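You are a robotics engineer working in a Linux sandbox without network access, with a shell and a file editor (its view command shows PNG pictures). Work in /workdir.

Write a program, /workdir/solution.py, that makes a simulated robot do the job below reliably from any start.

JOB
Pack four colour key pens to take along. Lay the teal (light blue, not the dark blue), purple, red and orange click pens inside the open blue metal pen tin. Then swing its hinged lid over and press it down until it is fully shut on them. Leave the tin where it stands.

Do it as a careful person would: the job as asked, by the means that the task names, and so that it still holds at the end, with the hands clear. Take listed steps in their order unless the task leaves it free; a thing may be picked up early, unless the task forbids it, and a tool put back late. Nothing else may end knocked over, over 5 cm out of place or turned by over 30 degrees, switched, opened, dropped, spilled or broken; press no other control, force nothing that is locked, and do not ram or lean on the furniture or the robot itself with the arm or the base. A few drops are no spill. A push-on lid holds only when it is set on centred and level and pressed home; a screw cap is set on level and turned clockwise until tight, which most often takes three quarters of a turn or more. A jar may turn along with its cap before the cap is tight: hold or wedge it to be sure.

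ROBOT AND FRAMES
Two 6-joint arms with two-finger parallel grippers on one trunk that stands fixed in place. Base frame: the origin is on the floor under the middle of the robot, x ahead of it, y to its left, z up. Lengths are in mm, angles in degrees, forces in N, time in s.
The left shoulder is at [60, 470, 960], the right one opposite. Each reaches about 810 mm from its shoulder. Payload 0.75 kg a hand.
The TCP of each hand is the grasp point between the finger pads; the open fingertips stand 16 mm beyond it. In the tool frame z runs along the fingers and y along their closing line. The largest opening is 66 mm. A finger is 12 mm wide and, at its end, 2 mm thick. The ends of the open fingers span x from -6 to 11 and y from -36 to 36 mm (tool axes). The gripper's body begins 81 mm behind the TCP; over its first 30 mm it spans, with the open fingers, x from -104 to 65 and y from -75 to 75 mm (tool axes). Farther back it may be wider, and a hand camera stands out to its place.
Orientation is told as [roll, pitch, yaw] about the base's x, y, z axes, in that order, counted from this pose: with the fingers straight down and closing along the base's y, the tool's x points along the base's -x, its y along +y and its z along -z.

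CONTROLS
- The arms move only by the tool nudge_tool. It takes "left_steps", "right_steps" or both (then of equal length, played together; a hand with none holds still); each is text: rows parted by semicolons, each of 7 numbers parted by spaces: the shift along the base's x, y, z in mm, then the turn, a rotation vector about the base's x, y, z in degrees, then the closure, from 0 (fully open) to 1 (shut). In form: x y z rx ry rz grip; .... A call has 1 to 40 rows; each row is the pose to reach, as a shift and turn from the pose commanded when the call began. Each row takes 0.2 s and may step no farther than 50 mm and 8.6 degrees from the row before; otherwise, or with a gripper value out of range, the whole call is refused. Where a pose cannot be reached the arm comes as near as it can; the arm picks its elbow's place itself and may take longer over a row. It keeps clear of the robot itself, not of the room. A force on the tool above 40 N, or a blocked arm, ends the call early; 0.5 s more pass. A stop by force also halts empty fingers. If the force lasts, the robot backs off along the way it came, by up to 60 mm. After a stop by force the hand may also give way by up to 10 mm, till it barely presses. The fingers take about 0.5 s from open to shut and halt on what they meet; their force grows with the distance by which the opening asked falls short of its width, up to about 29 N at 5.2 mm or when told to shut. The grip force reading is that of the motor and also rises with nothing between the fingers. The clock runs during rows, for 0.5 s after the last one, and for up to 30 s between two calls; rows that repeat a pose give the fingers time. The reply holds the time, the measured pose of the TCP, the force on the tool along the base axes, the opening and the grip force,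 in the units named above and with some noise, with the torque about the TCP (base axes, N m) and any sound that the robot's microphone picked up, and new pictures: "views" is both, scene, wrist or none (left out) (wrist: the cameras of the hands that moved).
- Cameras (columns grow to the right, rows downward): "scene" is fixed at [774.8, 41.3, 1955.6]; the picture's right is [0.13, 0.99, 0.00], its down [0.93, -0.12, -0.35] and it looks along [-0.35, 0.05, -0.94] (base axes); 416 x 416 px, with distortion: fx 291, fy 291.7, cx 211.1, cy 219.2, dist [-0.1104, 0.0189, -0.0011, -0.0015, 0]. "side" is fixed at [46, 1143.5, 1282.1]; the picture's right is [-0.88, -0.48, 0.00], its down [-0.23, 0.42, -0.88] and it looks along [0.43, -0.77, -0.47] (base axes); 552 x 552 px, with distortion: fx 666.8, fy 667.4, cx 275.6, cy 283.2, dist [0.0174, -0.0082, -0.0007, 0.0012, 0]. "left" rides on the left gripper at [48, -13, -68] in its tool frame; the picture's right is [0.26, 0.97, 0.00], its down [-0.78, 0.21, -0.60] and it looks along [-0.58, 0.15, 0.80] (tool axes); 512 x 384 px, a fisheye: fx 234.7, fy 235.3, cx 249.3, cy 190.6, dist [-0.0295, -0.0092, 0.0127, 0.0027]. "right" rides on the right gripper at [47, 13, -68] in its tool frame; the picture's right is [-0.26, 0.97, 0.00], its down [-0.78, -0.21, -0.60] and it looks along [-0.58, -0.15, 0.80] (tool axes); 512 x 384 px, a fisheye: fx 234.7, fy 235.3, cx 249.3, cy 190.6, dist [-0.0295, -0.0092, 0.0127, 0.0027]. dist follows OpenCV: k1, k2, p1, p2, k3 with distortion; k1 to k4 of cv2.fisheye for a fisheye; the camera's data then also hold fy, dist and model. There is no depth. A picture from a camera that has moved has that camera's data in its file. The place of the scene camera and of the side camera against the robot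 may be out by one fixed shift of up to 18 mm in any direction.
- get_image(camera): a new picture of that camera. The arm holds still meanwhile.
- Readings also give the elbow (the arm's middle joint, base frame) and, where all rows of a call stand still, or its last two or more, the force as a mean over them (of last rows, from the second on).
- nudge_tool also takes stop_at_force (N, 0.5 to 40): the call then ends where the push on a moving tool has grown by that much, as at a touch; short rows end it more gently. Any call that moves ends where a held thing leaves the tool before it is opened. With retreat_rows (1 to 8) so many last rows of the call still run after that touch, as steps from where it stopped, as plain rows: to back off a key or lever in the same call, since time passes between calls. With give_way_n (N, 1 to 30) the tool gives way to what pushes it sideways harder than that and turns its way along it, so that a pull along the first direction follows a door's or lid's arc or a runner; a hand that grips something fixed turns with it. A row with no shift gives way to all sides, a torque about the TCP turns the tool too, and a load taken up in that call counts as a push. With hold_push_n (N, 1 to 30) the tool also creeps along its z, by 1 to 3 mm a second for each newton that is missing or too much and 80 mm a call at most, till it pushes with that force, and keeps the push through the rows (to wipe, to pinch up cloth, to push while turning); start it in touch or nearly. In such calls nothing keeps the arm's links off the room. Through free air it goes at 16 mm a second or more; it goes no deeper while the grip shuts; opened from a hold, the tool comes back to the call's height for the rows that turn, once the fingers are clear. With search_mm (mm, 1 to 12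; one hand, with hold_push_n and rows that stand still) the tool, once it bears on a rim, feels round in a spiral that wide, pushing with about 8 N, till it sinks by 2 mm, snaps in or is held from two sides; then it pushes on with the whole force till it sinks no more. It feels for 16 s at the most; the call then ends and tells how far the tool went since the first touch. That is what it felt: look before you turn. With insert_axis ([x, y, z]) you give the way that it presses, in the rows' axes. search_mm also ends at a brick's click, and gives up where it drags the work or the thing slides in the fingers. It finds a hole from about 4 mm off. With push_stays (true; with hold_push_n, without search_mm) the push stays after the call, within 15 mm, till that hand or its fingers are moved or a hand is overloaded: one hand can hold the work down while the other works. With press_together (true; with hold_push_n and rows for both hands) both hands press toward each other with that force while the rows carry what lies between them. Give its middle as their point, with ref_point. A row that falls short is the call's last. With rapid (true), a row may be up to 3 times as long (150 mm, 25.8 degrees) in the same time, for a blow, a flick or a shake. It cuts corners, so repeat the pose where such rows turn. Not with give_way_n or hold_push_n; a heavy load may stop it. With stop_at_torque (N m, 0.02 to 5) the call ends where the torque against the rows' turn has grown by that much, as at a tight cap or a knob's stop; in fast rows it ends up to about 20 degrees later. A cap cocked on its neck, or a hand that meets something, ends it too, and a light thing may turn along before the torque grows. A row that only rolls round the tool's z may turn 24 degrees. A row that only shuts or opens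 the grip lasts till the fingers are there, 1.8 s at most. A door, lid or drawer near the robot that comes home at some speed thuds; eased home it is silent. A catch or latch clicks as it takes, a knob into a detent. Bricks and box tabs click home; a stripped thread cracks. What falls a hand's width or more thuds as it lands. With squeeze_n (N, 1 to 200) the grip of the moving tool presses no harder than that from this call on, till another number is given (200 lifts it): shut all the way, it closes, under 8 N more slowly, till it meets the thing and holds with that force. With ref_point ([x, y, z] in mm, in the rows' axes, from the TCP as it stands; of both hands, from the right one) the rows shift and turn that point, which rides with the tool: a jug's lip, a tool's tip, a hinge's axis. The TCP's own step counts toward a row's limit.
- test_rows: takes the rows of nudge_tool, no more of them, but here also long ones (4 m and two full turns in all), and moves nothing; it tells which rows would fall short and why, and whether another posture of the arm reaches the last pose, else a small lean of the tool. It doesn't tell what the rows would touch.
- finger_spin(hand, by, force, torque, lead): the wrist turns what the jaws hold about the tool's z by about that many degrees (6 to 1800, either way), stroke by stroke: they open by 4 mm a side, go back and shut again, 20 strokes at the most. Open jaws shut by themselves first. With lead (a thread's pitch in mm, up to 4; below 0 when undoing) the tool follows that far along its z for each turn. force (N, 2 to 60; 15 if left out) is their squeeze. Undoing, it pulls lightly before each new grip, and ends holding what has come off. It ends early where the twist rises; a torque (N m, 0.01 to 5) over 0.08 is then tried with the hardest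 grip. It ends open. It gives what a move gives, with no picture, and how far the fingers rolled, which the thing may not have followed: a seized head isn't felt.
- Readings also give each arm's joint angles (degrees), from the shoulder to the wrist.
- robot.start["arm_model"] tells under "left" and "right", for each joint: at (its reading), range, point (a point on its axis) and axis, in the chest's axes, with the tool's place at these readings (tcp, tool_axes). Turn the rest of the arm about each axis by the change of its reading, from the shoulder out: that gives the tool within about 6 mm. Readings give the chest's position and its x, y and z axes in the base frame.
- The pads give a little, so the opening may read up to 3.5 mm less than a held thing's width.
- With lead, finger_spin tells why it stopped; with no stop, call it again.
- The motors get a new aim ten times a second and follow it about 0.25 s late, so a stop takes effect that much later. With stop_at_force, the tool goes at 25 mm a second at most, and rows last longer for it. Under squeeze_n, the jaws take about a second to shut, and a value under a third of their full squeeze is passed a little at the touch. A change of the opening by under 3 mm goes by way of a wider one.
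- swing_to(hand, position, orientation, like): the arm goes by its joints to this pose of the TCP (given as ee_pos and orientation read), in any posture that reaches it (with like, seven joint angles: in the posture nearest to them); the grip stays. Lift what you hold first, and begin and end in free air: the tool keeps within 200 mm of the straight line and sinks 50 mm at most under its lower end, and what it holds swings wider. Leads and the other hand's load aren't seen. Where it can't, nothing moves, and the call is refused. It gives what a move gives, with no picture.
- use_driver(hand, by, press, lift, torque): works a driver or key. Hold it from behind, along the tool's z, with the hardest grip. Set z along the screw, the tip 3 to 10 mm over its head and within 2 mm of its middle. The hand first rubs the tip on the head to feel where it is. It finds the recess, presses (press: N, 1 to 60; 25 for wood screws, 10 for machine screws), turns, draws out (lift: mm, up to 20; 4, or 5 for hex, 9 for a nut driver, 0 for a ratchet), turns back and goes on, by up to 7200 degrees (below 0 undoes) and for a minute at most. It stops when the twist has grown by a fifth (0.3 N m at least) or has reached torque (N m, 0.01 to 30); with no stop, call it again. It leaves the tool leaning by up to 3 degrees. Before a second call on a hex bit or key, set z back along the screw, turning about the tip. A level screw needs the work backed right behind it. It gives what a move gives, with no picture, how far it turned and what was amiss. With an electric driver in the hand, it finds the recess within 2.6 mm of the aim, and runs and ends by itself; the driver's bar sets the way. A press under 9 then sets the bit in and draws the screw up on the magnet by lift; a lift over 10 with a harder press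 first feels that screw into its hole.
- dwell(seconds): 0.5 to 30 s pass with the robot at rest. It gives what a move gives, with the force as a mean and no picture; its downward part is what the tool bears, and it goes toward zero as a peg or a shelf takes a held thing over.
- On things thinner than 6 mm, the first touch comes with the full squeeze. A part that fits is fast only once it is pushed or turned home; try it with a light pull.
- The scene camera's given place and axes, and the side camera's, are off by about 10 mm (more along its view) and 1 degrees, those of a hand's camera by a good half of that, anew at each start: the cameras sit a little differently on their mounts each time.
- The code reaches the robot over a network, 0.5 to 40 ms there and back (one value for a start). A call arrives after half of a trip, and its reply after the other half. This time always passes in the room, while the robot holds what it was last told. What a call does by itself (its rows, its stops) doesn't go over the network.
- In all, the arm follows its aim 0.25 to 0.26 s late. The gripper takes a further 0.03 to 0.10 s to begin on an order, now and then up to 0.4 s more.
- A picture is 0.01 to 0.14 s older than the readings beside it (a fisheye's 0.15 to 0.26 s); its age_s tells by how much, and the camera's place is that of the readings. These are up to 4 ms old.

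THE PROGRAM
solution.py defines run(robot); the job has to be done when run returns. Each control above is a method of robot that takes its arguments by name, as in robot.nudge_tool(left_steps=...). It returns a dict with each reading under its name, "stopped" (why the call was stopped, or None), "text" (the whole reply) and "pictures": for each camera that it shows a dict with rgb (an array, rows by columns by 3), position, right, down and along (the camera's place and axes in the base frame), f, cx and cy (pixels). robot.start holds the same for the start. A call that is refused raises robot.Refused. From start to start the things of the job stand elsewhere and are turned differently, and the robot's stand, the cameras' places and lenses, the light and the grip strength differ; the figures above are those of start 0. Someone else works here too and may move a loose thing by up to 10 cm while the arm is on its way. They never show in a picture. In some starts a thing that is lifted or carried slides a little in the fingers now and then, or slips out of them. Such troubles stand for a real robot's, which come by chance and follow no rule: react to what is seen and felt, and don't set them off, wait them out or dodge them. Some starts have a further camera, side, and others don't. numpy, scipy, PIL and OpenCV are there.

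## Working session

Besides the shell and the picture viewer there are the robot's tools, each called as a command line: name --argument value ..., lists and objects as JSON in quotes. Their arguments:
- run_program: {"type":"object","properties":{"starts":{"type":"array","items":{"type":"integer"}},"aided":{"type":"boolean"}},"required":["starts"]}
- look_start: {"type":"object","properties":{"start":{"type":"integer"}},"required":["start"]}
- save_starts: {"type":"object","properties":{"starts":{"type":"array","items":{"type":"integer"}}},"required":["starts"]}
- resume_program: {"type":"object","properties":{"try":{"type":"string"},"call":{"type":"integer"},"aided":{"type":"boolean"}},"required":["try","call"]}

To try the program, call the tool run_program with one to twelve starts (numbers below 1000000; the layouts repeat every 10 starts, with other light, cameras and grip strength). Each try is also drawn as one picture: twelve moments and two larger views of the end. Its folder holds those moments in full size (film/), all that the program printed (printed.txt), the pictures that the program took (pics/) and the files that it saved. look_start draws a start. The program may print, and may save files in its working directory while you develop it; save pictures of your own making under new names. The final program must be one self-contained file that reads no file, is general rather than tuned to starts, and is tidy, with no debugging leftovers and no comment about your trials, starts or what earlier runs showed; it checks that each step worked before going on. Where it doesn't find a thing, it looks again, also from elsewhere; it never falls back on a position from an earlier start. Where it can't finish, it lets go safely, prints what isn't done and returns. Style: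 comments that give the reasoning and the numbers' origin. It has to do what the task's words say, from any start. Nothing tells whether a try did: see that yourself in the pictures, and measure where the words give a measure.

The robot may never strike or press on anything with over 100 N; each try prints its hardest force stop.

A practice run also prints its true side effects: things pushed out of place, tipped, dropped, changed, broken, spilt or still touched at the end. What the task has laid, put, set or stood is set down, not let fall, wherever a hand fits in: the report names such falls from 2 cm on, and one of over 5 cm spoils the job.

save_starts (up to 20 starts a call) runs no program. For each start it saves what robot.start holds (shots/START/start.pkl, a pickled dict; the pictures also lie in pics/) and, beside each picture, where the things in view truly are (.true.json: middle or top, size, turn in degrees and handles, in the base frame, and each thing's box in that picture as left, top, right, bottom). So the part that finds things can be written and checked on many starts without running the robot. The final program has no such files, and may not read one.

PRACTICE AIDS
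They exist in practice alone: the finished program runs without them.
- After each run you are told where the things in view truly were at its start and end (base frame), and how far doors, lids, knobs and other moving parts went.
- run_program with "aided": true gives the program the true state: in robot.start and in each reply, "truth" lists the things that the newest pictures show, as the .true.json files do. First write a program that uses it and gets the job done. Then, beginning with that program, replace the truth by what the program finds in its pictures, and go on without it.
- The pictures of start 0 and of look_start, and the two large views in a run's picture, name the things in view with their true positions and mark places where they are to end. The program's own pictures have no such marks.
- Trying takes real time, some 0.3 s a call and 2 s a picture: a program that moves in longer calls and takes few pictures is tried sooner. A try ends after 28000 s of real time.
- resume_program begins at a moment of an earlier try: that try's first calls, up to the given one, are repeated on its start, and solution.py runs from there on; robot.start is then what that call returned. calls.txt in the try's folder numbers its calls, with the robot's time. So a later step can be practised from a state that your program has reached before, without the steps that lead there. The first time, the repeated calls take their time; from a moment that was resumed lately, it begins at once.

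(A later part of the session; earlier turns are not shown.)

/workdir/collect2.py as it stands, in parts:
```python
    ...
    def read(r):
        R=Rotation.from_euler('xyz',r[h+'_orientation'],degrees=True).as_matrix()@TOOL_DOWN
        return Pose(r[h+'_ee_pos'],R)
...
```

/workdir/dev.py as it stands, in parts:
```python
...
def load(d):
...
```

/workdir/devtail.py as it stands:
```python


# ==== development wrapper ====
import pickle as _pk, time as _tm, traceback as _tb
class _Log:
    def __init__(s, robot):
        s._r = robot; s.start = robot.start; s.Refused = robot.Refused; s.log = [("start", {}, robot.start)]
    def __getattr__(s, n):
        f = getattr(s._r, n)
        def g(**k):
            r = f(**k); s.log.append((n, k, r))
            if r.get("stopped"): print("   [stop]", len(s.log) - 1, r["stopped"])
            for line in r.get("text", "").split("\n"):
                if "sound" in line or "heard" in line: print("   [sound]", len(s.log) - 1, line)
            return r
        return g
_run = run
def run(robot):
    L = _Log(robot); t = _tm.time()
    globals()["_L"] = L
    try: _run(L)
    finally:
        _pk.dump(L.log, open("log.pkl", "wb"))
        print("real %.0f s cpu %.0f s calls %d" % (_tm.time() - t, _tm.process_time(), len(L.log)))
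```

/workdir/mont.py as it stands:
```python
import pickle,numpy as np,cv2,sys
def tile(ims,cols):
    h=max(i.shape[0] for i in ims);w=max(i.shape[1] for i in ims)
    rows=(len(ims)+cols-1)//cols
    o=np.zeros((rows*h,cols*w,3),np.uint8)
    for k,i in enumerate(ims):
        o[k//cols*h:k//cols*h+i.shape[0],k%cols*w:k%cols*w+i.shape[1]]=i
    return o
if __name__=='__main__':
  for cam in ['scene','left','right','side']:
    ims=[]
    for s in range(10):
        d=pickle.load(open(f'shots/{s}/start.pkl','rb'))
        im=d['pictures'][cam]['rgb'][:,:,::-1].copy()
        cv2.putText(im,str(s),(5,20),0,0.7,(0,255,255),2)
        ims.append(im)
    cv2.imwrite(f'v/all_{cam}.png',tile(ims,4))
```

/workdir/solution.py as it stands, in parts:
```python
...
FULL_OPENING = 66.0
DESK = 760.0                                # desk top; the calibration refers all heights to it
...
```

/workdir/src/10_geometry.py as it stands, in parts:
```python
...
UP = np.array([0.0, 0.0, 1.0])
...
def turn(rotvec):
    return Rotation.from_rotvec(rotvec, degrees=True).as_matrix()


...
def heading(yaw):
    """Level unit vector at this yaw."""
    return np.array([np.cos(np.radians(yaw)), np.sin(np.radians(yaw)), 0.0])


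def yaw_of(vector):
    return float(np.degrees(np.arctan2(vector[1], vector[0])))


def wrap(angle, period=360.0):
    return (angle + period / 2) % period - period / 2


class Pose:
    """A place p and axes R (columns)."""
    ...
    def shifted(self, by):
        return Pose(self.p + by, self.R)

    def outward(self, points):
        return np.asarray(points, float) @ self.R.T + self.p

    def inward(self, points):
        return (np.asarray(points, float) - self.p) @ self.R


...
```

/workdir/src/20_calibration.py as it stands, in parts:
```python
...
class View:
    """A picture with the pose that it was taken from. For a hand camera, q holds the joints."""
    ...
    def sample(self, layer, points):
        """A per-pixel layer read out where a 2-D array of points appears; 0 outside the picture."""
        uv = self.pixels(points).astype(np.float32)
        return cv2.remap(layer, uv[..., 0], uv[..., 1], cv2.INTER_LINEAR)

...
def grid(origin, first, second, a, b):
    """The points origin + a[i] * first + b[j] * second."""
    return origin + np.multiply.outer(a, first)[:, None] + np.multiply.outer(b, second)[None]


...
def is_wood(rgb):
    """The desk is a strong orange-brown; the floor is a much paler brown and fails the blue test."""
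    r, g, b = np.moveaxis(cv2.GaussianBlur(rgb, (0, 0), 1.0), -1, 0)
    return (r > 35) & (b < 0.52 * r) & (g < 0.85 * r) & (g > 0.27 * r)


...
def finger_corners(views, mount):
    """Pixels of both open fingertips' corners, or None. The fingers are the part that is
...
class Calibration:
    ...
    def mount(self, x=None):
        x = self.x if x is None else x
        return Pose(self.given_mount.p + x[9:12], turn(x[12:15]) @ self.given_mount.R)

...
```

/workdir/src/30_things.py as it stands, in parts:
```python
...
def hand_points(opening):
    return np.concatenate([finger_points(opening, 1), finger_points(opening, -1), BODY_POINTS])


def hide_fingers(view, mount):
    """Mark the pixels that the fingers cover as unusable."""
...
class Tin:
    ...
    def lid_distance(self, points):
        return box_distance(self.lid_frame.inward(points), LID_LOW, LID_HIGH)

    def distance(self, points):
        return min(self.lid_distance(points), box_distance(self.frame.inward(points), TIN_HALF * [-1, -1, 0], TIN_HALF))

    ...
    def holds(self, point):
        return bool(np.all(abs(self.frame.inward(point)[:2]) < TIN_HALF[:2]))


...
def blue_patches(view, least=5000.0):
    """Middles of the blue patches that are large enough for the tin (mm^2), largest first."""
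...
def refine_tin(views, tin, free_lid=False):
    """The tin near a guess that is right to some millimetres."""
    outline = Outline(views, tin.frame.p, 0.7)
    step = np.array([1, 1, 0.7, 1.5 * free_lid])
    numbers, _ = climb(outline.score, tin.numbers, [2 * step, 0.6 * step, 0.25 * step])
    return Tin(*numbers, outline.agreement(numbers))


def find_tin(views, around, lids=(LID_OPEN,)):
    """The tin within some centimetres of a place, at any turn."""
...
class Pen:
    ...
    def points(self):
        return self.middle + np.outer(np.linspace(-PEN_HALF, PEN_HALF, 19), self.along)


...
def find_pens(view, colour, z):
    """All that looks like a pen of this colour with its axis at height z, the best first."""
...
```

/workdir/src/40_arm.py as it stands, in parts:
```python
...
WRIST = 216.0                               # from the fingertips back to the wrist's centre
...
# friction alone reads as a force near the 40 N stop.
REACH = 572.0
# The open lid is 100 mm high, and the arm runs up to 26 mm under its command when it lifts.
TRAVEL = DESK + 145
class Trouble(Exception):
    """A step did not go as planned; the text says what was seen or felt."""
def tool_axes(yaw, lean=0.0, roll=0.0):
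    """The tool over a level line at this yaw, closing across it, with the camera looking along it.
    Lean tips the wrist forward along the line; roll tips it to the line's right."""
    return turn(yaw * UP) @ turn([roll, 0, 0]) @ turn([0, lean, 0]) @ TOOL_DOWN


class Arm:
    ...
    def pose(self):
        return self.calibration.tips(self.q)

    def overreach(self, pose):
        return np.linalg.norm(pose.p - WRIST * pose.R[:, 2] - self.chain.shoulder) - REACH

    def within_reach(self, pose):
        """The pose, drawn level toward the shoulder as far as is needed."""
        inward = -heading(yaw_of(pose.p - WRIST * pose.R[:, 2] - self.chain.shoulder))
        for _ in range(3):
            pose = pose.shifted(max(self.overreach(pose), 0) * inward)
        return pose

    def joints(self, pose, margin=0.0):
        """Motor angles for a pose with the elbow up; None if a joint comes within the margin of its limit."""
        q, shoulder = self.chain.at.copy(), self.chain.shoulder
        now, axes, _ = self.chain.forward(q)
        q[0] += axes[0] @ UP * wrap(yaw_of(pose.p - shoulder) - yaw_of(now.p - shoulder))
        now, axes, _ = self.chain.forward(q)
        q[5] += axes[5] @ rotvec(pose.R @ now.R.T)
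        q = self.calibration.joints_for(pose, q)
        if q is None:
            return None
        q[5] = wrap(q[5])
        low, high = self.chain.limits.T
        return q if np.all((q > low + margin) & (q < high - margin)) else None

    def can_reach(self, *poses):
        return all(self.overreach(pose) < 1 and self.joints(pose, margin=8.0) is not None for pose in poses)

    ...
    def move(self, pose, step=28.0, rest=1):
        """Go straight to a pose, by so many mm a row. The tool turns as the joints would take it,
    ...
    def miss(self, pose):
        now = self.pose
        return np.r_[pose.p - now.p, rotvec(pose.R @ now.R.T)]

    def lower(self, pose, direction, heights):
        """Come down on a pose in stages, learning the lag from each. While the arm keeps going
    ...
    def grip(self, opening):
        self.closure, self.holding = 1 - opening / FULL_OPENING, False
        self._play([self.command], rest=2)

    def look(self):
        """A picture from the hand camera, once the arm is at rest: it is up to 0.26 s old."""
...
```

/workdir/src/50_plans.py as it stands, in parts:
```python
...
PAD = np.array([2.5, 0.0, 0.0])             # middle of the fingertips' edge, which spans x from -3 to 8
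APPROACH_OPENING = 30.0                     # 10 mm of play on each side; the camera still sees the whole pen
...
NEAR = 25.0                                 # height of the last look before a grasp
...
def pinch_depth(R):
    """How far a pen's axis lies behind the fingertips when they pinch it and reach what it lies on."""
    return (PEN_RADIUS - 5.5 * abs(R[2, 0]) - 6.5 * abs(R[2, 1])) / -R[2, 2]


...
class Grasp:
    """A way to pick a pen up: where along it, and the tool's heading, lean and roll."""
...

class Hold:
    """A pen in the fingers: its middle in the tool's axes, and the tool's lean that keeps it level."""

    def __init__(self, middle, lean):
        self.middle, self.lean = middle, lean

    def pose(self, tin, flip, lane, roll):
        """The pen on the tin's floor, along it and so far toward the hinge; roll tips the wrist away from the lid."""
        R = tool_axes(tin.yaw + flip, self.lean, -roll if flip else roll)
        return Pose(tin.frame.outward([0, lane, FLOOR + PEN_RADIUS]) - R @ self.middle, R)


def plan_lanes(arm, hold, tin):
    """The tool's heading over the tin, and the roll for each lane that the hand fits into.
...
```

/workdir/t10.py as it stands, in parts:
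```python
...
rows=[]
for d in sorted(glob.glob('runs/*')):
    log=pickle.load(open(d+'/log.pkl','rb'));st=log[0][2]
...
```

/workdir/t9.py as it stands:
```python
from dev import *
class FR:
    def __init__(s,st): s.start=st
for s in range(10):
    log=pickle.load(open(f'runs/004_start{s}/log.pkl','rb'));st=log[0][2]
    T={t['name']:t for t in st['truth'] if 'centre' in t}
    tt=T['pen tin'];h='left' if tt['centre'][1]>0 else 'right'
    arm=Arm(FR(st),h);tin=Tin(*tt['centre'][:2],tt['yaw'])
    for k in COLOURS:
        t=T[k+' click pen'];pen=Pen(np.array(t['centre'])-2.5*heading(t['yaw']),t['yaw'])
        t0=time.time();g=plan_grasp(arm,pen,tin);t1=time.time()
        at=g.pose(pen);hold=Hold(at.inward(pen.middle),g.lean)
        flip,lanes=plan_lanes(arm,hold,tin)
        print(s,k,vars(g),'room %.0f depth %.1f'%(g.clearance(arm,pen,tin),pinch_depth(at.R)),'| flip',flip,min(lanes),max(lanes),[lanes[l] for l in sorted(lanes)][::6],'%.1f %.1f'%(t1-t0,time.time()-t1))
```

```bash
cd /workdir; sed -i "s/sorted(glob.glob('runs\/\*'))/sorted(glob.glob('runs\/00[45]*'))/" t10.py; python3 t10.py
```

```text
(-16, '004_start5', 58, [-26.3, 1.9, -5.0], 27, '')
(-16, '004_start7', 58, [-21.1, -2.9, -3.3], 22, '')
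(-16, '004_start8', 58, [-21.6, -3.2, -4.0], 22, '')
(-16, '004_start9', 58, [-15.6, 6.0, -4.0], 17, '')
(-15, '004_start3', 58, [-10.0, -0.8, -2.4], 10, '')
(-12, '004_start5', 56, [-25.4, -4.8, -4.1], 26, '')
(-11, '004_start0', 56, [-17.8, -4.9, -2.8], 19, '')
(-11, '004_start4', 56, [-18.9, 9.9, -2.3], 21, '')
(-11, '004_start7', 56, [-21.3, -7.7, -3.6], 23, '')
(-11, '004_start8', 56, [-21.7, -9.5, -3.0], 24, '')
(-11, '004_start9', 55, [-21.5, 14.0, -2.5], 26, '')
(-10, '004_start2', 55, [-20.9, 8.7, -2.6], 23, '')
(-10, '004_start3', 55, [-20.9, -9.6, -2.3], 23, '')
(-10, '004_start6', 55, [-10.7, 3.4, 0.6], 11, '')
(-9, '004_start1', 55, [-19.1, 11.4, -3.5], 23, '')
(-2, '004_start1', 51, [-28.7, 3.6, -7.1], 30, '')
(-1, '004_start0', 50, [-26.3, 0.2, -5.7], 27, '')
(-1, '004_start2', 50, [-26.8, 0.9, -6.7], 28, '')
(-1, '004_start3', 50, [-27.0, -1.5, -6.7], 28, '')
(-1, '004_start4', 51, [-25.3, 3.2, -6.7], 26, '')
(-1, '004_start5', 50, [-27.9, 4.2, -6.3], 29, '')
(-1, '004_start9', 50, [-27.9, 7.1, -7.2], 30, '')
(0, '004_start0', 50, [-25.0, -4.9, -0.9], 25, '')
(0, '004_start1', 50, [-25.7, 9.4, -1.5], 27, '')
(0, '004_start4', 50, [-18.9, 7.6, 0.9], 20, '')
(0, '004_start5', 50, [-30.8, -3.1, -3.3], 31, '')
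(0, '004_start7', 50, [-24.2, 0.0, -5.5], 25, '')
(0, '004_start8', 50, [-26.7, -3.0, -7.3], 28, '')
(1, '004_start3', 49, [-25.2, -7.2, -1.4], 26, '')
(1, '004_start6', 49, [-28.2, 0.3, -6.2], 29, '')
(1, '004_start7', 49, [-18.2, -4.9, -0.1], 19, '')
(1, '004_start8', 49, [-13.0, -4.4, 0.9], 14, '')
(1, '004_start9', 49, [-25.9, 13.1, -2.2], 29, '')
(2, '004_start2', 49, [-0.1, 1.0, 3.5], 4, '')
(2, '004_start6', 49, [-14.2, 3.9, 1.3], 15, '')
(7, '004_start5', 45, [-32.1, -1.3, -3.8], 32, '')
(9, '004_start4', 44, [-25.6, 8.8, -2.4], 27, '')
(10, '004_start0', 44, [-29.8, -4.5, -2.6], 30, '')
(10, '004_start1', 43, [-32.3, 12.1, -5.0], 35, '')
(10, '004_start8', 43, [-23.6, -6.1, -1.7], 24, '')
(11, '004_start3', 42, [-29.5, -7.7, -3.4], 31, '')
(11, '004_start7', 43, [-27.5, -5.7, -3.5], 28, '')
(11, '004_start9', 43, [-27.9, 13.4, -3.9], 31, '')
(12, '004_start2', 42, [-27.1, 5.9, -3.6], 28, '')
(13, '004_start6', 42, [-30.0, 8.7, -3.7], 31, '')
0
   (4.3, 0, 23, 0, 15, 0, 32, 1.8)
   (2.5, 0, -37, 180, -15, -35, -8, 1.2)
   (1.6, -7, 33, 0, 0, 7, 32, 1.2)
   (1.5, 0, -37, 180, -30, -35, 8, 1.2)
8
   (6.3, 2, 23, 0, 0, 7, 32, 1.2)
   (5.1, 7, 23, 0, 15, 0, 28, 2.2)
   (4.8, 6, 23, 0, 0, 7, 28, 1.5)
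   (4.4, 5, 23, 0, -15, 14, 24, 1.3)
16
   (11.4, 14, -47, 180, -15, -35, 0, 2.3)
   (11.1, 15, -47, 180, -15, -35, 4, 1.7)
   (11.1, 11, -47, 180, -15, -35, -4, 1.7)
   (11.0, 10, -47, 180, -15, -35, -8, 1.2)
24
   (11.4, 14, -47, 180, -15, -35, 0, 2.3)
   (11.1, 15, -47, 180, -15, -35, 4, 1.7)
   (11.1, 11, -47, 180, -15, -35, -4, 1.7)
   (11.0, 10, -47, 180, -15, -35, -8, 1.2)
```

```bash
cd /workdir; cat > t10.py <<'E'
from dev import *
import itertools
class FR:
    def __init__(s,st): s.start=st
for s,k in [(5,'purple')]:
    log=pickle.load(open(f'runs/004_start{s}/log.pkl','rb'));st=log[0][2]
    T={t['name']:t for t in st['truth'] if 'centre' in t}
    tt=T['pen tin'];h='left' if tt['centre'][1]>0 else 'right'
    arm=Arm(FR(st),h);tin=Tin(*tt['centre'][:2],tt['yaw'])
    t=T[k+' click pen'];pen=Pen(np.array(t['centre'])-2.5*heading(t['yaw']),t['yaw'])
    res=[];H=hand_points(30)
    for station,flip,skew,lean,roll in itertools.product(range(-57,56,10),(0,180),(-15,0,15),range(-45,46,5),range(-32,33,4)):
            g=Grasp(station,flip+skew,lean,roll,0);at=g.pose(pen)
            o=arm.overreach(at)
            if -15<o<25 and pinch_depth(at.R)>0.3:
                P=at.outward(H);q=tin.lid_frame.inward(P);d=np.linalg.norm(np.maximum(np.maximum(LID_LOW-q,q-LID_HIGH),0),axis=-1)
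                res.append((round(tin.distance(P),1),round(o),station,flip,skew,lean,roll,round(float(pinch_depth(at.R)),1),H[np.argmin(d)].round().tolist(),round(at.outward(BODY_POINTS)[:,2].min()-760)))
    for lim in (0,8,16):
        print(lim)
        for r in sorted([r for r in res if r[1]<=lim],reverse=True)[:3]: print('  ',r)
        for r in sorted([r for r in res if r[1]<=lim and r[4]==0],reverse=True)[:4]: print('  noskew',r)
E
python3 t10.py; python3 -c "
from dev import *
import PIL.Image as I
a=cv2.imread('runs/005_start0/film.png');print(a.shape)
"; ls runs/005_start0/pics runs/005_start0/film
```

```text
0
   (4.4, -8, 23, 0, 0, 10, 32, 0.9, [-50.0, 24.0, -112.0], 38)
   (4.3, 0, 23, 0, 15, 0, 32, 1.8, [-40.0, 5.0, -112.0], 42)
   (4.0, -1, -47, 180, -15, -40, 0, 1.9, [36.0, 5.0, -158.0], 24)
  noskew (4.4, -8, 23, 0, 0, 10, 32, 0.9, [-50.0, 24.0, -112.0], 38)
  noskew (2.5, -4, 23, 0, 0, 10, 28, 1.3, [-40.0, 14.0, -112.0], 45)
  noskew (2.1, -2, -37, 180, 0, -35, -12, 0.7, [36.0, 15.0, -137.0], 28)
  noskew (1.9, 0, 33, 0, 0, 5, 32, 1.4, [-27.0, 21.0, -94.0], 41)
8
   (10.4, 8, -47, 180, -15, -35, -12, 0.7, [68.0, 0.0, -116.0], 28)
   (10.3, 4, -57, 180, -15, -40, -8, 0.8, [36.0, -15.0, -158.0], 21)
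   (9.4, 8, -57, 180, -15, -40, 0, 1.9, [36.0, -5.0, -158.0], 24)
  noskew (7.6, 7, -47, 180, 0, -35, -12, 0.7, [36.0, 15.0, -147.0], 28)
  noskew (4.4, -8, 23, 0, 0, 10, 32, 0.9, [-50.0, 24.0, -112.0], 38)
  noskew (3.9, 7, 33, 0, 0, 5, 24, 2.1, [-24.0, 0.0, -94.0], 55)
  noskew (3.3, 8, -57, 180, 0, -40, -8, 0.8, [36.0, 26.0, -158.0], 21)
16
   (15.8, 16, -57, 180, 0, -35, -12, 0.7, [68.0, 28.0, -116.0], 28)
   (11.4, 14, -47, 180, -15, -35, 0, 2.3, [68.0, 9.0, -116.0], 33)
   (11.1, 15, -47, 180, -15, -35, 4, 1.7, [68.0, 19.0, -116.0], 31)
  noskew (15.8, 16, -57, 180, 0, -35, -12, 0.7, [68.0, 28.0, -116.0], 28)
  noskew (8.7, 12, -47, 180, 0, -35, -8, 1.2, [36.0, 26.0, -147.0], 29)
  noskew (8.2, 16, -47, 180, 0, -30, -16, 0.7, [68.0, 28.0, -116.0], 33)
  noskew (7.6, 7, -47, 180, 0, -35, -12, 0.7, [36.0, 15.0, -147.0], 28)
(1000, 1280, 3)
runs/005_start0/film:
00_0s.png
01_6s.png
02_6s.png
03_13s.png
04_13s.png
05_19s.png
06_19s.png
07_27s.png
08_27s.png
09_35s.png
10_35s.png
11_35s.png

runs/005_start0/pics:
000_left.json
000_left.png
000_right.json
000_right.png
000_scene.json
000_scene.png
000_side.json
000_side.png
006_side.json
006_side.png
013_side.json
013_side.png
019_side.json
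019_side.png
```

```bash
cd /workdir; cat > t10.py <<'E'
from dev import *
import itertools
class FR:
    def __init__(s,st): s.start=st
for s,k in [(5,'purple'),(5,'orange')]:
    log=pickle.load(open(f'runs/004_start{s}/log.pkl','rb'));st=log[0][2]
    T={t['name']:t for t in st['truth'] if 'centre' in t}
    tt=T['pen tin'];h='left' if tt['centre'][1]>0 else 'right'
    arm=Arm(FR(st),h);tin=Tin(*tt['centre'][:2],tt['yaw'])
    t=T[k+' click pen'];pen=Pen(np.array(t['centre'])-2.5*heading(t['yaw']),t['yaw'])
    for skew in (-75,-60,-45,-30,-15,0,15,30,45,60,75,90):
      res=[];H=hand_points(min(66,20+10/max(.1,np.cos(np.radians(skew)))+15*abs(np.tan(np.radians(skew)))))
      for station,flip,lean,roll in itertools.product(range(-47,46,10),(0,180),range(-35,36,7),range(-16,17,8)):
            g=Grasp(station,flip+skew,lean,roll,0);at=g.pose(pen)
            o=arm.overreach(at)
            if -25<o<5 and pinch_depth(at.R)>0.8:
                P=at.outward(H);q=tin.lid_frame.inward(P);d=np.linalg.norm(np.maximum(np.maximum(LID_LOW-q,q-LID_HIGH),0),axis=-1)
                res.append((round(tin.distance(P),1),round(o),station,flip,skew,lean,roll,round(float(pinch_depth(at.R)),1),H[np.argmin(d)].round().tolist(),round(at.outward(BODY_POINTS)[:,2].min()-760)))
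      for r in sorted(res,reverse=True)[:2]: print(k,r)
E
python3 t10.py
```

```text
purple (0.0, 5, 43, 180, -75, -21, 0, 3.2, [15.0, -39.0, -87.0], 55)
purple (0.0, 5, 3, 0, -75, 28, -8, 1.8, [-27.0, 61.0, -87.0], 46)
purple (1.7, 4, -27, 180, -60, -28, 16, 0.9, [24.0, -44.0, -124.0], 37)
purple (0.8, -5, 43, 0, -60, 7, -16, 2.7, [-40.0, 24.0, -112.0], 68)
purple (4.0, 4, -27, 180, -45, -35, 0, 2.3, [24.0, -44.0, -124.0], 33)
purple (1.6, 3, -37, 180, -45, -35, 8, 1.2, [36.0, -36.0, -137.0], 29)
purple (2.3, 4, -37, 180, -30, -35, 0, 2.3, [68.0, -19.0, -116.0], 33)
purple (1.5, 0, -37, 180, -30, -35, 8, 1.2, [68.0, -9.0, -116.0], 29)
purple (3.9, 4, -37, 180, -15, -35, 0, 2.3, [68.0, 19.0, -116.0], 33)
purple (2.5, 0, -37, 180, -15, -35, -8, 1.2, [68.0, 9.0, -116.0], 29)
purple (1.8, 3, -37, 180, 0, -35, -8, 1.2, [36.0, 26.0, -147.0], 29)
purple (0.0, 5, -17, 0, 0, 35, -8, 1.2, [-24.0, -44.0, -124.0], 28)
purple (0.0, 5, 33, 180, 15, -21, 0, 3.2, [1.0, 45.0, -87.0], 55)
purple (0.0, 4, 33, 180, 15, -7, -16, 2.7, [29.0, 23.0, -94.0], 65)
purple (0.0, 5, 43, 180, 30, 0, -16, 3.3, [15.0, 26.0, -94.0], 71)
purple (0.0, 5, 23, 180, 30, -21, -8, 2.3, [1.0, 48.0, -94.0], 52)
purple (0.0, 5, 43, 0, 45, -7, 16, 2.7, [-27.0, -31.0, -94.0], 65)
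purple (0.0, 4, 33, 0, 45, 0, 16, 3.3, [-27.0, -53.0, -87.0], 71)
purple (0.0, 5, 33, 180, 60, 7, -16, 2.7, [-13.0, 60.0, -59.0], 68)
purple (0.0, 4, 33, 0, 60, -7, 16, 2.7, [-27.0, -61.0, -87.0], 65)
purple (0.0, 5, 23, 180, 75, 21, -16, 1.5, [-13.0, 61.0, -66.0], 58)
purple (0.0, 5, 23, 180, 75, 14, -16, 2.1, [-13.0, 61.0, -73.0], 63)
purple (0.0, 4, 43, 0, 90, -14, 8, 2.9, [1.0, -61.0, -94.0], 61)
purple (0.0, 4, 33, 180, 90, 21, -8, 2.3, [-27.0, 39.0, -73.0], 63)
orange (26.6, 0, -47, 180, -75, 28, 16, 0.9, [24.0, -77.0, -124.0], 42)
orange (23.8, -2, -47, 0, -75, -28, -16, 0.9, [-24.0, 77.0, -114.0], 37)
orange (26.1, 4, -37, 0, -60, -21, -16, 1.5, [-24.0, 77.0, -114.0], 47)
orange (25.9, 3, -47, 0, -60, -14, -16, 2.1, [-24.0, 77.0, -114.0], 57)
orange (24.2, 2, -27, 0, -45, -14, -16, 2.1, [-90.0, 24.0, -112.0], 57)
orange (22.0, -1, -7, 0, -45, -21, -16, 1.5, [-24.0, 77.0, -104.0], 47)
orange (25.0, 3, 13, 0, -30, -21, -16, 1.5, [-70.0, 24.0, -112.0], 47)
orange (22.9, 4, 33, 0, -30, -28, -16, 0.9, [-27.0, 48.0, -94.0], 37)
orange (23.5, 4, 23, 0, -15, -14, -8, 2.9, [-60.0, 24.0, -112.0], 61)
orange (21.4, -6, -47, 180, -15, -7, 16, 2.7, [68.0, -28.0, -116.0], 65)
orange (16.6, 0, 13, 0, 0, -7, -8, 3.5, [-27.0, -43.0, -80.0], 70)
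orange (16.2, -3, -37, 180, 0, -7, 16, 2.7, [68.0, 28.0, -99.0], 65)
orange (21.6, -4, -47, 180, 15, -14, 16, 2.1, [68.0, 28.0, -108.0], 57)
orange (15.6, -6, -47, 180, 15, -14, 8, 2.9, [68.0, 28.0, -108.0], 61)
orange (25.4, 4, -47, 180, 30, -14, 8, 2.9, [24.0, 77.0, -94.0], 61)
orange (25.1, 4, -37, 180, 30, -14, 16, 2.1, [68.0, 28.0, -108.0], 57)
orange (22.3, -9, -47, 180, 45, -28, 16, 0.9, [24.0, 77.0, -94.0], 37)
orange (20.2, 2, -37, 180, 45, -21, 16, 1.5, [24.0, 77.0, -94.0], 47)
orange (19.9, -2, -47, 180, 60, -28, 8, 1.8, [24.0, 77.0, -104.0], 41)
orange (18.5, -5, -47, 0, 60, 28, -8, 1.8, [-24.0, -77.0, -104.0], 46)
orange (24.4, 3, -37, 0, 75, 35, -8, 1.2, [-24.0, -77.0, -114.0], 28)
orange (22.8, 0, -47, 180, 75, -28, 0, 2.7, [24.0, 77.0, -114.0], 44)
orange (24.4, -2, -47, 0, 90, 35, 8, 1.2, [24.0, -77.0, -114.0], 28)
orange (22.7, -2, -47, 180, 90, -35, -8, 1.2, [-24.0, 77.0, -104.0], 29)
```

```bash
cd /workdir; python3 - <<'E'
p='/workdir/src/40_arm.py';s=open(p).read()
a=s.index("    def within_reach");b=s.index("    def joints(")
s=s[:a]+'''    def within_reach(self, pose):
        """The pose with the wrist tipped toward the shoulder as far as is needed."""
        axis = np.cross(heading(yaw_of(pose.p - self.chain.shoulder)), UP)
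        for _ in range(4):
            pose = Pose(pose.p, turn(np.degrees(max(self.overreach(pose), 0) / WRIST) * axis) @ pose.R)
        return pose

'''+s[b:]
s=s.replace('''        return all(self.overreach(pose) < 1 and self.joints(pose, margin=8.0) is not None for pose in poses)''','''        return all(self.overreach(pose) < STRETCH and self.joints(pose, margin=8.0) is not None for pose in poses)''')
s=s.replace('''REACH = 572.0
''','''REACH, STRETCH = 572.0, 10.0
''')
open(p,'w').write(s)

p='/workdir/src/50_plans.py';s=open(p).read()
a=s.index("LEANS =");b=s.index("class Hold")
s=s[:a]+'''LAYING_LEAN = 21                            # with more lean the rail finds no way past the open lid


def pinch_depth(R):
    """How far a pen's axis lies behind the fingertips when they pinch it and reach what it lies on."""
    return (PEN_RADIUS - 5.5 * abs(R[2, 0]) - 6.5 * abs(R[2, 1])) / -R[2, 2]


def shortfall(have, want):
    return max(0.0, 1 - have / want) ** 2


class Grasp:
    """A way to pick a pen up: where along it, the tool's heading, lean and roll, and the slant of
    the way up, which leads out from under the open lid."""

    def __init__(self, station, flip, lean, roll, slant=0.0):
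        self.station, self.flip, self.lean, self.roll, self.slant = station, flip, lean, roll, slant

    def pose(self, pen):
        R = tool_axes(pen.yaw + self.flip, self.lean, self.roll)
        return Pose(pen.middle + self.station * pen.along + pinch_depth(R) * R[:, 2] - R @ PAD, R)

    def direction(self, pen):
        """The way up from the pen, in the plane between the fingers."""
        return tool_axes(pen.yaw + self.flip, 0, self.roll) @ -UP * -1

    def way(self, arm, pen, tin):
        """The poses at the pen, just over it and at travel height."""
        at = self.pose(pen)
        near = at.shifted(NEAR * self.direction(pen))
        return at, near, arm.within_reach(near.shifted((TRAVEL - near.p[2]) * (UP + self.slant * tin.frame.R[:, 1])))


def clearance(way, pen, tin):
    """How far the hand stays from the tin on a grasp's way, and the lifted pen from the lid.
    A pen may lie close to the lid to begin with, so its distance counts double."""
    hand, held = hand_points(APPROACH_OPENING), way[0].inward(pen.points())
    room = np.inf
    for low, high, part in [(0, 1, 0.0)] + [(1, 2, part) for part in np.linspace(0, 0.7, 6)]:
        hand_there, pen_there = ((1 - part) * way[low].outward(p) + part * way[high].outward(p) for p in (hand, held))
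        room = min(room, tin.distance(hand_there), 2 * tin.lid_distance(pen_there))
    return room


def cluttered(view, pen, station):
    """The share of the two places where the fingers land that is seen to be other than bare desk."""
    spots = grid(pen.middle + station * pen.along - 3 * UP, pen.along, np.cross(UP, pen.along),
                 np.arange(-10.0, 11, 2), np.r_[-22:-10:2.0, 12:24:2.0])
    return float(view.sample((~is_wood(view.rgb) * view.usable).astype(np.float32), spots).mean())


def plan_grasp(arm, pen, tin, view=None):
    """The most upright grasp near the pen's middle that is within reach and keeps clear of the tin."""
    stations = {station: ((station - 3) / 35) ** 2 + 0.7 * (station < CLIP[1] + 8) for station in range(-47, 46, 10)}
    if view is not None:
        stations = {station: cost + 10 * cluttered(view, pen, station) for station, cost in stations.items()}
    # With the camera on the shoulder's side, the last joint is near the middle of its range.
    outward = yaw_of(pen.middle - arm.chain.shoulder)
    flips = {flip: 0.2 * (wrap(pen.yaw + flip - outward) / 180) ** 2 for flip in (0, 180)}
    options = [(stations[station] + flips[flip] + (lean / 22) ** 2 + 2 * (abs(lean) > LAYING_LEAN) + (roll / 13) ** 2,
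                station, flip, lean, roll)
               for station in stations for flip in flips for lean in range(-42, 43, 7) for roll in range(-24, 25, 4)]
    hand, best, least = hand_points(APPROACH_OPENING), None, np.inf
    for cost, *numbers in sorted(options):
        if cost >= least:
            break
        at = Grasp(*numbers).pose(pen)
        stretch = max(arm.overreach(at), 0) / STRETCH
        if stretch > 1 or cost + 3 * stretch + 30 * shortfall(tin.distance(at.outward(hand)), 16) >= least:
            continue
        for slant in (0.0, 0.3, 0.6):
            grasp = Grasp(*numbers, slant)
            way = grasp.way(arm, pen, tin)
            total = cost + 3 * stretch + slant + 30 * shortfall(clearance(way, pen, tin), 16)
            if total < least and arm.can_reach(way[0], way[2]):
                best, least = grasp, total
    if best is None:
        raise Trouble("no grasp reaches the pen")
    return best


'''+s[b:]
s=s.replace("return tool_axes(pen.yaw + self.flip, 0, self.roll) @ -UP * -1","return -tool_axes(pen.yaw + self.flip, 0, self.roll)[:, 2]")
open(p,'w').write(s)
E
sed -i 's/g.clearance(arm,pen,tin),/clearance(g.way(arm,pen,tin),pen,tin),/; s/depth %.1f.%(/depth %.1f over %.0f'"'"'%(/; s/pinch_depth(at.R)),/pinch_depth(at.R),arm.overreach(at)),/' t9.py
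python3 - <<'E'
s=open('/workdir/t9.py').read()
s=s.replace("        flip,lanes=plan_lanes(arm,hold,tin)\n","        try: flip,lanes=plan_lanes(arm,hold,tin)\n        except Trouble: flip,lanes=None,{0:0}\n        if g.lean==0 and g.roll==0 and g.station==3: continue\n")
open('/workdir/t9.py','w').write(s)
E
python3 t9.py
```

```text
0 purple {'station': 23, 'flip': 0, 'lean': 14, 'roll': 16, 'slant': 0.0} room 40 depth 2.1 over 0 | flip 180 -8 17 [6, 12, 15, 21, 24] 0.2 0.2
0 red {'station': 3, 'flip': 180, 'lean': -7, 'roll': 0, 'slant': 0.3} room 24 depth 4.4 over -221 | flip 0 -8 17 [6, 9, 12, 21, 24] 0.2 0.3
0 orange {'station': 3, 'flip': 0, 'lean': -7, 'roll': 0, 'slant': 0.0} room 66 depth 4.4 over -4 | flip 0 -8 17 [6, 9, 12, 21, 24] 0.0 0.3
1 teal {'station': -7, 'flip': 0, 'lean': -14, 'roll': 12, 'slant': 0.0} room 102 depth 2.5 over -1 | flip 180 -8 17 [6, 12, 15, 21, 24] 0.1 0.4
1 orange {'station': -7, 'flip': 0, 'lean': -7, 'roll': 0, 'slant': 0.3} room 16 depth 4.4 over -267 | flip 180 -8 17 [6, 9, 12, 21, 24] 0.2 0.4
2 red {'station': 23, 'flip': 180, 'lean': -21, 'roll': 0, 'slant': 0.0} room 112 depth 3.2 over -2 | flip 0 -4 16 [9, 15, 18, 24] 0.1 0.3
3 purple {'station': -7, 'flip': 180, 'lean': 21, 'roll': 8, 'slant': 0.0} room 50 depth 2.3 over -2 | flip 0 -4 15 [9, 15, 18] 0.1 0.3
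4 teal {'station': 13, 'flip': 0, 'lean': 14, 'roll': 12, 'slant': 0.0} room 118 depth 2.5 over -0 | flip 180 -8 16 [6, 12, 15, 21, 24] 0.1 0.3
5 purple {'station': 23, 'flip': 180, 'lean': -21, 'roll': -4, 'slant': 0.0} room 0 depth 2.8 over -4 | flip 180 -4 16 [9, 15, 18, 24] 0.6 0.3
5 orange {'station': -7, 'flip': 0, 'lean': 0, 'roll': 0, 'slant': 0.3} room 13 depth 5.0 over 2 | flip 180 -10 17 [3, 9, 9, 15, 24] 0.3 0.3
6 teal {'station': -7, 'flip': 0, 'lean': -21, 'roll': 16, 'slant': 0.0} room 45 depth 1.5 over 0 | flip 180 -5 16 [9, 15, 18, 24] 0.1 0.2
6 red {'station': 13, 'flip': 180, 'lean': -7, 'roll': 0, 'slant': 0.0} room 135 depth 4.4 over -4 | flip 180 -8 17 [6, 9, 12, 21, 24] 0.0 0.2
6 orange {'station': 13, 'flip': 180, 'lean': 0, 'roll': 0, 'slant': 0.0} room 16 depth 5.0 over -207 | flip 180 -10 17 [3, 9, 9, 15, 24] 0.1 0.2
7 purple {'station': -7, 'flip': 180, 'lean': 21, 'roll': -8, 'slant': 0.0} room 60 depth 2.3 over -1 | flip 180 -4 15 [9, 15, 18] 0.1 0.3
7 orange {'station': 13, 'flip': 180, 'lean': -14, 'roll': -4, 'slant': 0.0} room 56 depth 3.3 over -7 | flip 180 -8 16 [6, 12, 15, 21, 24] 0.1 0.3
8 purple {'station': -7, 'flip': 0, 'lean': -14, 'roll': 8, 'slant': 0.0} room 42 depth 2.9 over -2 | flip 180 -8 17 [6, 12, 15, 21, 24] 0.1 0.2
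8 orange {'station': 3, 'flip': 180, 'lean': -14, 'roll': 12, 'slant': 0.0} room 102 depth 2.5 over -2 | flip 180 -8 17 [6, 12, 15, 21, 24] 0.2 0.3
9 teal {'station': 13, 'flip': 180, 'lean': -21, 'roll': -4, 'slant': 0.0} room 47 depth 2.8 over 0 | flip 0 -4 16 [9, 15, 18, 24] 0.1 0.3
9 red {'station': 23, 'flip': 180, 'lean': -14, 'roll': 0, 'slant': 0.0} room 16 depth 3.8 over -86 | flip 0 -8 16 [6, 12, 15, 21, 24] 0.3 0.5
```

```bash
cd /workdir; cat > src/60_job.py <<'E'


# ---------------------------------------------------------------- the job

# Poses for the first round of pictures: distance from the shoulder's axis, bearing from the tin
# (away from the robot's middle), height over the desk, outward tilt and spin. They cover what the
# arm can reach and turn every joint, so that the calibration can tell the joints' offsets apart.
SURVEY = [(430, 0, 225, -10, 0), (430, 25, 225, -15, 0), (370, 45, 215, -15, 0), (470, 30, 175, 0, 70),
          (600, 15, 175, 20, 140), (600, 0, 165, 20, 60), (470, 15, 175, 0, -70), (520, -10, 185, -5, -20)]


class Job:
    def __init__(self, robot):
        self.robot, self.arm, self.tin = robot, None, None
        self.views = []                     # hand pictures, the newest last
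        self.pens = {}                      # colour: where that pen was last seen on the desk
        self.packed = {}                    # colour: the pen's two ends in the tin's axes

    # ------------------------------------------------------------ looking

    def see(self):
        view = self.arm.look()
        hide_fingers(view, self.arm.calibration.mount())
        self.views.append(view)
        return view

    def look_at(self, point, yaw, height=TRAVEL):
        """A picture with the point 12 degrees ahead of the tool's axis, where the fingers hide nothing."""
        arm = self.arm
        if abs(wrap(yaw - yaw_of(point - arm.chain.shoulder))) > 140:
            yaw += 180
        pose = Pose([point[0], point[1], height], tool_axes(yaw, 6))
        for _ in range(3):
            pose = arm.within_reach(pose)
            eye, ray = (pose @ arm.calibration.mount()).p, pose.R @ turn([0, -12, 0])[:, 2]
            pose = pose.shifted((point - eye - ray * (point[2] - eye[2]) / ray[2]) * [1, 1, 0])
        arm.move(arm.within_reach(pose), rest=3)
        return self.see()

    def survey(self):
        """Choose the arm on the tin's side, calibrate it over the desk, and find the tin and the pens."""
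        patches = blue_patches(View(self.robot.start["pictures"]["scene"]))
        around = patches[0]
        side = np.sign(around[1])
        arm = self.arm = Arm(self.robot, "left" if side > 0 else "right")
        views = []
        for distance, bearing, height, tilt, spin in SURVEY:
            yaw = yaw_of(around - arm.chain.shoulder) + side * bearing
            place = arm.chain.shoulder * [1, 1, 0] + distance * heading(yaw) + (DESK + height) * UP
            arm.move(Pose(place, turn(yaw * UP) @ turn([0, -tilt, 0]) @ tool_axes(side * spin)), rest=3)
            views.append(arm.look())
        agreeing = arm.calibration.fit(views, finger_corners(views, arm.calibration.given_mount))
        for view in views:
            hide_fingers(view, arm.calibration.mount())
        self.views = views
        self.tin = find_tin(views, around)
        print("calibration", agreeing, "tin", self.tin.numbers, self.tin.agreement)
        for colour in COLOURS:
            seen = [pen for pen in (self.spot(view, colour) for view in views) if pen]
            if seen:
                self.pens[colour] = max(seen, key=lambda pen: pen.quality - 0.1 * pen.pixel)

    def spot(self, view, colour, least=0.55):
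        """The pen of this colour on the desk, if the picture shows it."""
        for pen in find_pens(view, colour, DESK + PEN_RADIUS):
            if pen.quality > least and not self.tin.holds(pen.middle):
                return pen
        return None

    # ------------------------------------------------------------ pens

    def pick(self, colour):
        arm = self.arm
        view = self.look_at(self.pens[colour].middle, self.pens[colour].yaw)
        pen = self.spot(view, colour)
        print(colour, "hover", pen.middle - self.pens[colour].middle, pen.yaw - self.pens[colour].yaw, pen.quality)
        grasp = plan_grasp(arm, pen, self.tin, view)
        print("  grasp", vars(grasp))
        at, near, over = grasp.way(arm, pen, self.tin)
        arm.closure = 1 - APPROACH_OPENING / FULL_OPENING
        arm.move(over)
        arm.lower(near, (over.p - near.p) / (over.p[2] - near.p[2]), (40, 0))
        seen = self.spot(self.see(), colour, 0.4)
        print("  near", seen.middle - pen.middle, seen.yaw - pen.yaw, seen.quality, "miss", arm.miss(near))
        pen = seen
        at, near, over = grasp.way(arm, pen, self.tin)
        arm.lower(at, grasp.direction(pen), (10,))
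        arm.move(at.shifted(-3 * grasp.direction(pen)), step=4, rest=2)
        print("  touch", arm.miss(at), "lag", arm.lag)
        arm.grip(0)
        print("  shut", arm.opening, arm.miss(at))
        arm.holding = True
        hold = Hold(at.inward(pen.middle), grasp.lean)
        arm.move(near.shifted(10 * UP), step=8)
        print("  lifted", arm.opening, arm.miss(near))
        arm.move(over, step=20)
        return hold

    def lay(self, colour, hold):
        arm = self.arm
        flip, lanes = plan_lanes(arm, hold, self.tin)
        view = self.look_at(self.tin.frame.outward([0, 0, 15]), self.tin.yaw + flip, TRAVEL + 20)
        old = self.tin
        tin = self.tin = refine_tin([view], self.tin)
        print("  tin", tin.numbers - old.numbers, tin.agreement, "opening", arm.opening)
        others = [ends[:, 1].mean() for ends in self.packed.values()]
        lane = max(lanes, key=lambda y: min([abs(y - other) for other in others] + [16]) + 0.01 * y)
        stops = [lane]
        if len(others) < 3:
            back, front = sum(y > lane for y in others), sum(y < lane for y in others)
            limits = [min(max(lanes), max(lane, 22.5 - 10.5 * back)), max(min(lanes), min(lane, -22.5 + 10.5 * front))]
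            order = [0, 1] if front < back else [1, 0]
            stops += [int(limits[k]) for k in order if (back, front)[k] or k == order[1]]
        poses = [hold.pose(tin, flip, y, lanes[y]) for y in stops]
        print("  others", np.round(others, 1), "stops", stops, [lanes[y] for y in stops])
        arm.move(arm.within_reach(poses[0].shifted((TRAVEL - poses[0].p[2]) * UP)))
        arm.lower(poses[0], UP, (70, 42, 28, 14))
        arm.move(poses[0].shifted(-1 * UP), step=4, rest=2)
        print("  down", tin.frame.R.T @ arm.miss(poses[0])[:3])
        for pose in poses[1:]:
            arm.move(pose, step=3, rest=2)
            print("  swept", tin.frame.R.T @ arm.miss(pose)[:3])
        arm.grip(RELEASE_OPENING)
        arm.move(poses[-1].shifted(45 * UP), step=5)
        print("  out", tin.frame.R.T @ arm.miss(poses[-1].shifted(45 * UP))[:3])
        arm.move(arm.within_reach(poses[-1].shifted((TRAVEL - poses[-1].p[2]) * UP)))
        arm.closure = 0.0
        view = self.look_at(self.tin.frame.outward([0, 0, 15]), self.tin.yaw + flip)
        old = self.tin
        tin = self.tin = refine_tin([view], self.tin)
        print("  tin", tin.numbers - old.numbers, tin.agreement)
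        for other in list(self.packed) + [colour]:
            found = [pen for pen in find_pens(view, other, DESK + FLOOR + PEN_RADIUS) if tin.holds(pen.middle)]
            if found:
                self.packed[other] = tin.frame.inward(found[0].points()[[0, -1]])
                print("   ", other, self.packed[other][:, :2].ravel(), "q %.2f" % found[0].quality)
            else:
                print("   ", other, "not seen")
                self.packed.setdefault(other, np.array([[-72, stops[-1], 9], [72, stops[-1], 9]]))

    def shut_lid(self):
        arm, tin = self.arm, self.tin
        arm.closure = 1 - 36 / FULL_OPENING

        def pose(angle, radius=62.0, off=0.0):
            lean = -np.interp(angle, [0, 60, 110], [0, 0, 18])
            R = tool_axes(tin.yaw - 90, lean)
            point = tin.frame.outward(HINGE + turn([-angle, 0, 0]) @ [0, -radius, LID_HIGH[2] + off])
            return Pose(point, R)
        start = pose(115, 55, 22)
        arm.move(arm.within_reach(start.shifted((TRAVEL - start.p[2]) * UP)))
        arm.lower(start, UP, (30, 0))
        for angle in (115, 105, 90, 75, 60, 45, 30, 15, 0):
            arm.move(pose(angle), step=4)
            print("lid", angle, tin.frame.inward(arm.pose.p), tin.frame.R.T @ arm.miss(pose(angle))[:3])
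            if angle in (105, 90, 60, 30):
                self.see()
        for off in (-4, -8, -12, -16, -20):
            arm.move(pose(0, 64, off), step=2, rest=2)
            print("press", off, tin.frame.inward(arm.pose.p))
        arm.move(pose(0, 64, 40), step=8)
        arm.closure = 0.0
        arm.move(pose(0, 64, 120))
        view = self.look_at(tin.frame.p, tin.yaw + 90)


def run(robot):
    np.set_printoptions(precision=1, suppress=True)
    job = Job(robot)
    job.survey()
    for colour in COLOURS:
        job.lay(colour, job.pick(colour))
    job.shut_lid()
E
cat src/*.py devtail.py > solution.py; python3 -c "import solution"
```

```text
(no output)
```

run_program --starts '[3]' --aided true

```text
start 3: the program ran to its end; ended at 283 s after 175 calls; force stops 0; side effects: none; picture: runs/006_start3/film.png
truly, at the start (base frame, mm): teal click pen middle [301.0, 931.0, 765.0], turned 138.0 degrees; pen tin top [477.0, 540.0, 764.0], turned 46.0 degrees; purple click pen middle [701.0, 586.0, 765.0], turned 54.0 degrees; orange click pen middle [619.0, 416.0, 765.0], turned 11.0 degrees; red click pen middle [436.0, 815.0, 765.0], turned -11.0 degrees; pen tin lid middle [437.0, 580.0, 821.0], turned to 115.0 degrees (shut 0.0, open 115.0); pen tin middle [477.0, 540.0, 772.0], turned 46.0 degrees; orange pen clip middle [575.0, 407.0, 772.0], turned to -0.0 degrees (shut 0.0, open 9.0); lime green click pen middle [592.0, 686.0, 765.0], turned -34.0 degrees; purple pen clip middle [675.0, 550.0, 772.0], turned to -0.0 degrees (shut 0.0, open 9.0); blue click pen middle [599.0, 698.0, 765.0], turned -37.0 degrees; red pen clip middle [392.0, 823.0, 772.0], turned to -0.0 degrees (shut 0.0, open 9.0)
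truly, at the end (base frame, mm): teal click pen middle [460.0, 558.0, 769.0], turned 46.0 degrees; pen tin top [481.0, 540.0, 764.0], turned 46.0 degrees; purple click pen middle [468.0, 547.0, 769.0], turned -133.0 degrees; orange click pen middle [483.0, 544.0, 769.0], turned 45.0 degrees; red click pen middle [495.0, 526.0, 769.0], turned 50.0 degrees; pen tin lid middle [482.0, 539.0, 786.0], turned to -0.0 degrees (shut 0.0, open 115.0); orange pen clip middle [447.0, 517.0, 774.0], turned to -0.0 degrees (shut 0.0, open 9.0); pen tin middle [481.0, 540.0, 772.0], turned 46.0 degrees; teal pen clip middle [434.0, 521.0, 766.0], turned to -0.0 degrees (shut 0.0, open 9.0); red pen clip middle [461.0, 496.0, 766.0], turned to -0.0 degrees (shut 0.0, open 9.0); purple pen clip middle [503.0, 575.0, 766.0], turned to -0.0 degrees (shut 0.0, open 9.0); lime green click pen middle [592.0, 686.0, 765.0], turned -34.0 degrees; lime green pen clip middle [559.0, 717.0, 765.0], turned to -0.0 degrees (shut 0.0, open 9.0); blue pen clip middle [560.0, 720.0, 769.0], turned to -0.0 degrees (shut 0.0, open 9.0); blue click pen middle [599.0, 698.0, 765.0], turned -37.0 degrees; green pen clip middle [547.0, 843.0, 769.0], turned to -0.0 degrees (shut 0.0, open 9.0)
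truly, parts that move: pen tin lid turns from 0 (shut) to 115 (open) degrees: 115 at the start, -0 to 115 on the way, -0 at the end; orange pen clip turns from 0 (shut) to 9 (open) degrees: -0 at the start, -0 to -0 on the way, -0 at the end; purple pen clip turns from 0 (shut) to 9 (open) degrees: -0 at the start, -0 to -0 on the way, -0 at the end; red pen clip turns from 0 (shut) to 9 (open) degrees: -0 at the start, -0 to -0 on the way, -0 at the end; green pen clip turns from 0 (shut) to 9 (open) degrees: -0 at the start, -0 to -0 on the way, -0 at the end; teal pen clip turns from 0 (shut) to 9 (open) degrees: -0 at the start, -0 to -0 on the way, -0 at the end; blue pen clip turns from 0 (shut) to 9 (open) degrees: -0 at the start, -0 to -0 on the way, -0 at the end; orange pen button slides from 0 (shut) to 8 (open) mm: -0 at the start, -0 to -0 on the way, -0 at the end
 lag [ 2.4 -0.8  2.6  0.7 -1.1  0. ]
  shut 8.8 [ 1.3  0.4  1.9 -0.  -0.3 -0.1]
  lifted 8.8 [ 6.1  5.  17.4  0.2 -2.4  0.2]
  tin [0.6 0.  0.2 0. ] 0.96506095 opening 8.8
  others [28.5] stops [12, 12, -4] [21, 21, 9]
  down [-1.8  0.6  0.1]
  swept [-1.7  0.5  0.3]
  swept [-2.6 -4.5  2.2]
  out [ 5.3 -4.7 20. ]
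  tin [ 1.4 -1.4  0.6  0. ] 0.9739421
    teal [-77.7  13.7  67.3  17.7] q 0.99
    purple [ 73.1  -0.3 -71.9   0.8] q 1.00
red hover [0.2 0.3 0. ] -1.236502906916737 0.9959084777832031
  grasp {'station': 3, 'flip': 0, 'lean': 0, 'roll': 0, 'slant': 0.0}
  near [ 1.7 -0.   0. ] 0.02949559239443822 0.9933885498046875 miss [ 0.8 -0.1  0.9  0.2 -0.   0.1]
  touch [-1.8 -1.1  0.8 -0.4  0.3 -0.1] lag [ 2.7  1.6 -0.1  1.   0.2  0.1]
  shut 9.0 [-2.   1.3  1.2 -0.2  0.1  0. ]
  lifted 8.7 [ 4.7  6.9 14.6  1.5 -1.8  0.1]
  tin [-0.4 -0.6 -0.4  0. ] 0.789369 opening 8.7
  others [15.7  0.3] stops [-10, 1, -10] [3, 9, 3]
  down [1.1 0.2 1.2]
  swept [ 0.8 -1.6  0.4]
  swept [-2.8 -4.7  1.7]
  out [ 6.1 -8.1 20.8]
  tin [-2.   0.9  0.1  0. ] 0.94997925
    teal [-77.3  30.2  67.7  31.3] q 0.99
    purple [ 72.7  16.9 -72.1   9.2] q 0.99
    red [-74.2  -5.5  70.8  -5.9] q 0.99
orange hover [0.2 0.2 0. ] 0.615313085667843 0.977807861328125
  grasp {'station': -7, 'flip': 0, 'lean': 0, 'roll': 0, 'slant': 0.0}
  near [-0.5  0.3  0. ] 0.45490862198135673 0.9829622497558593 miss [-0.9  1.7 -1.9  0.4  0.   0. ]
  touch [ 0.9  0.8  2.4 -0.2 -0.2  0.1] lag [ 1.6 -1.2  0.3 -0.2  0.2  0.3]
  shut 8.6 [ 0.6  1.3  2.5 -0.1 -0.2 -0. ]
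  lifted 8.6 [ 9.7  0.5 18.5 -0.3 -3.  -0. ]
  tin [ 0.9  0.  -0.4  0. ] 0.74357957 opening 8.6
  others [30.7 13.  -5.7] stops [4] [9]
  down [-1.8  1.3 -6.2]
  out [ 7.5 -7.  19. ]
  tin [-4.6  3.4  0.   0. ] 0.90987265
    teal [-78.4  31.3  66.6  32.6] q 0.98
    purple [ 71.8  20.3 -73.1  16.6] q 0.99
    red [-76.  -22.6  68.6 -13. ] q 0.99
    orange not seen
lid 115 [-6.6 70.1 67.3] [ 6.6 -2.2 12.6]
lid 105 [-7.  60.1 71.4] [ 7.  -2.2 12.7]
lid 90 [-4.  43.6 81.9] [ 4.  -1.6  5.1]
lid 75 [-3.8 28.3 81. ] [ 3.8 -2.4  4.7]
lid 60 [-3.8 12.2 75.1] [ 3.8 -1.6  5.1]
lid 45 [-4.6  0.5 66.2] [ 4.6 -3.2  4.8]
lid 30 [-3.9 -9.7 53.6] [ 3.9 -3.5  5. ]
lid 15 [ -4.  -16.6  39.1] [ 4.  -3.5  4.9]
   [sound] 164 heard: click
lid 0 [ -3.1 -20.5  26.1] [ 3.1 -2.5  1.9]
press -4 [ -1.5 -21.6  26.1]
press -8 [  0.1 -23.1  25.8]
press -12 [  0.8 -24.   25.9]
press -16 [  1.8 -24.6  26. ]
press -20 [  3.3 -26.1  26.1]
real 339 s cpu 21 s calls 176
```

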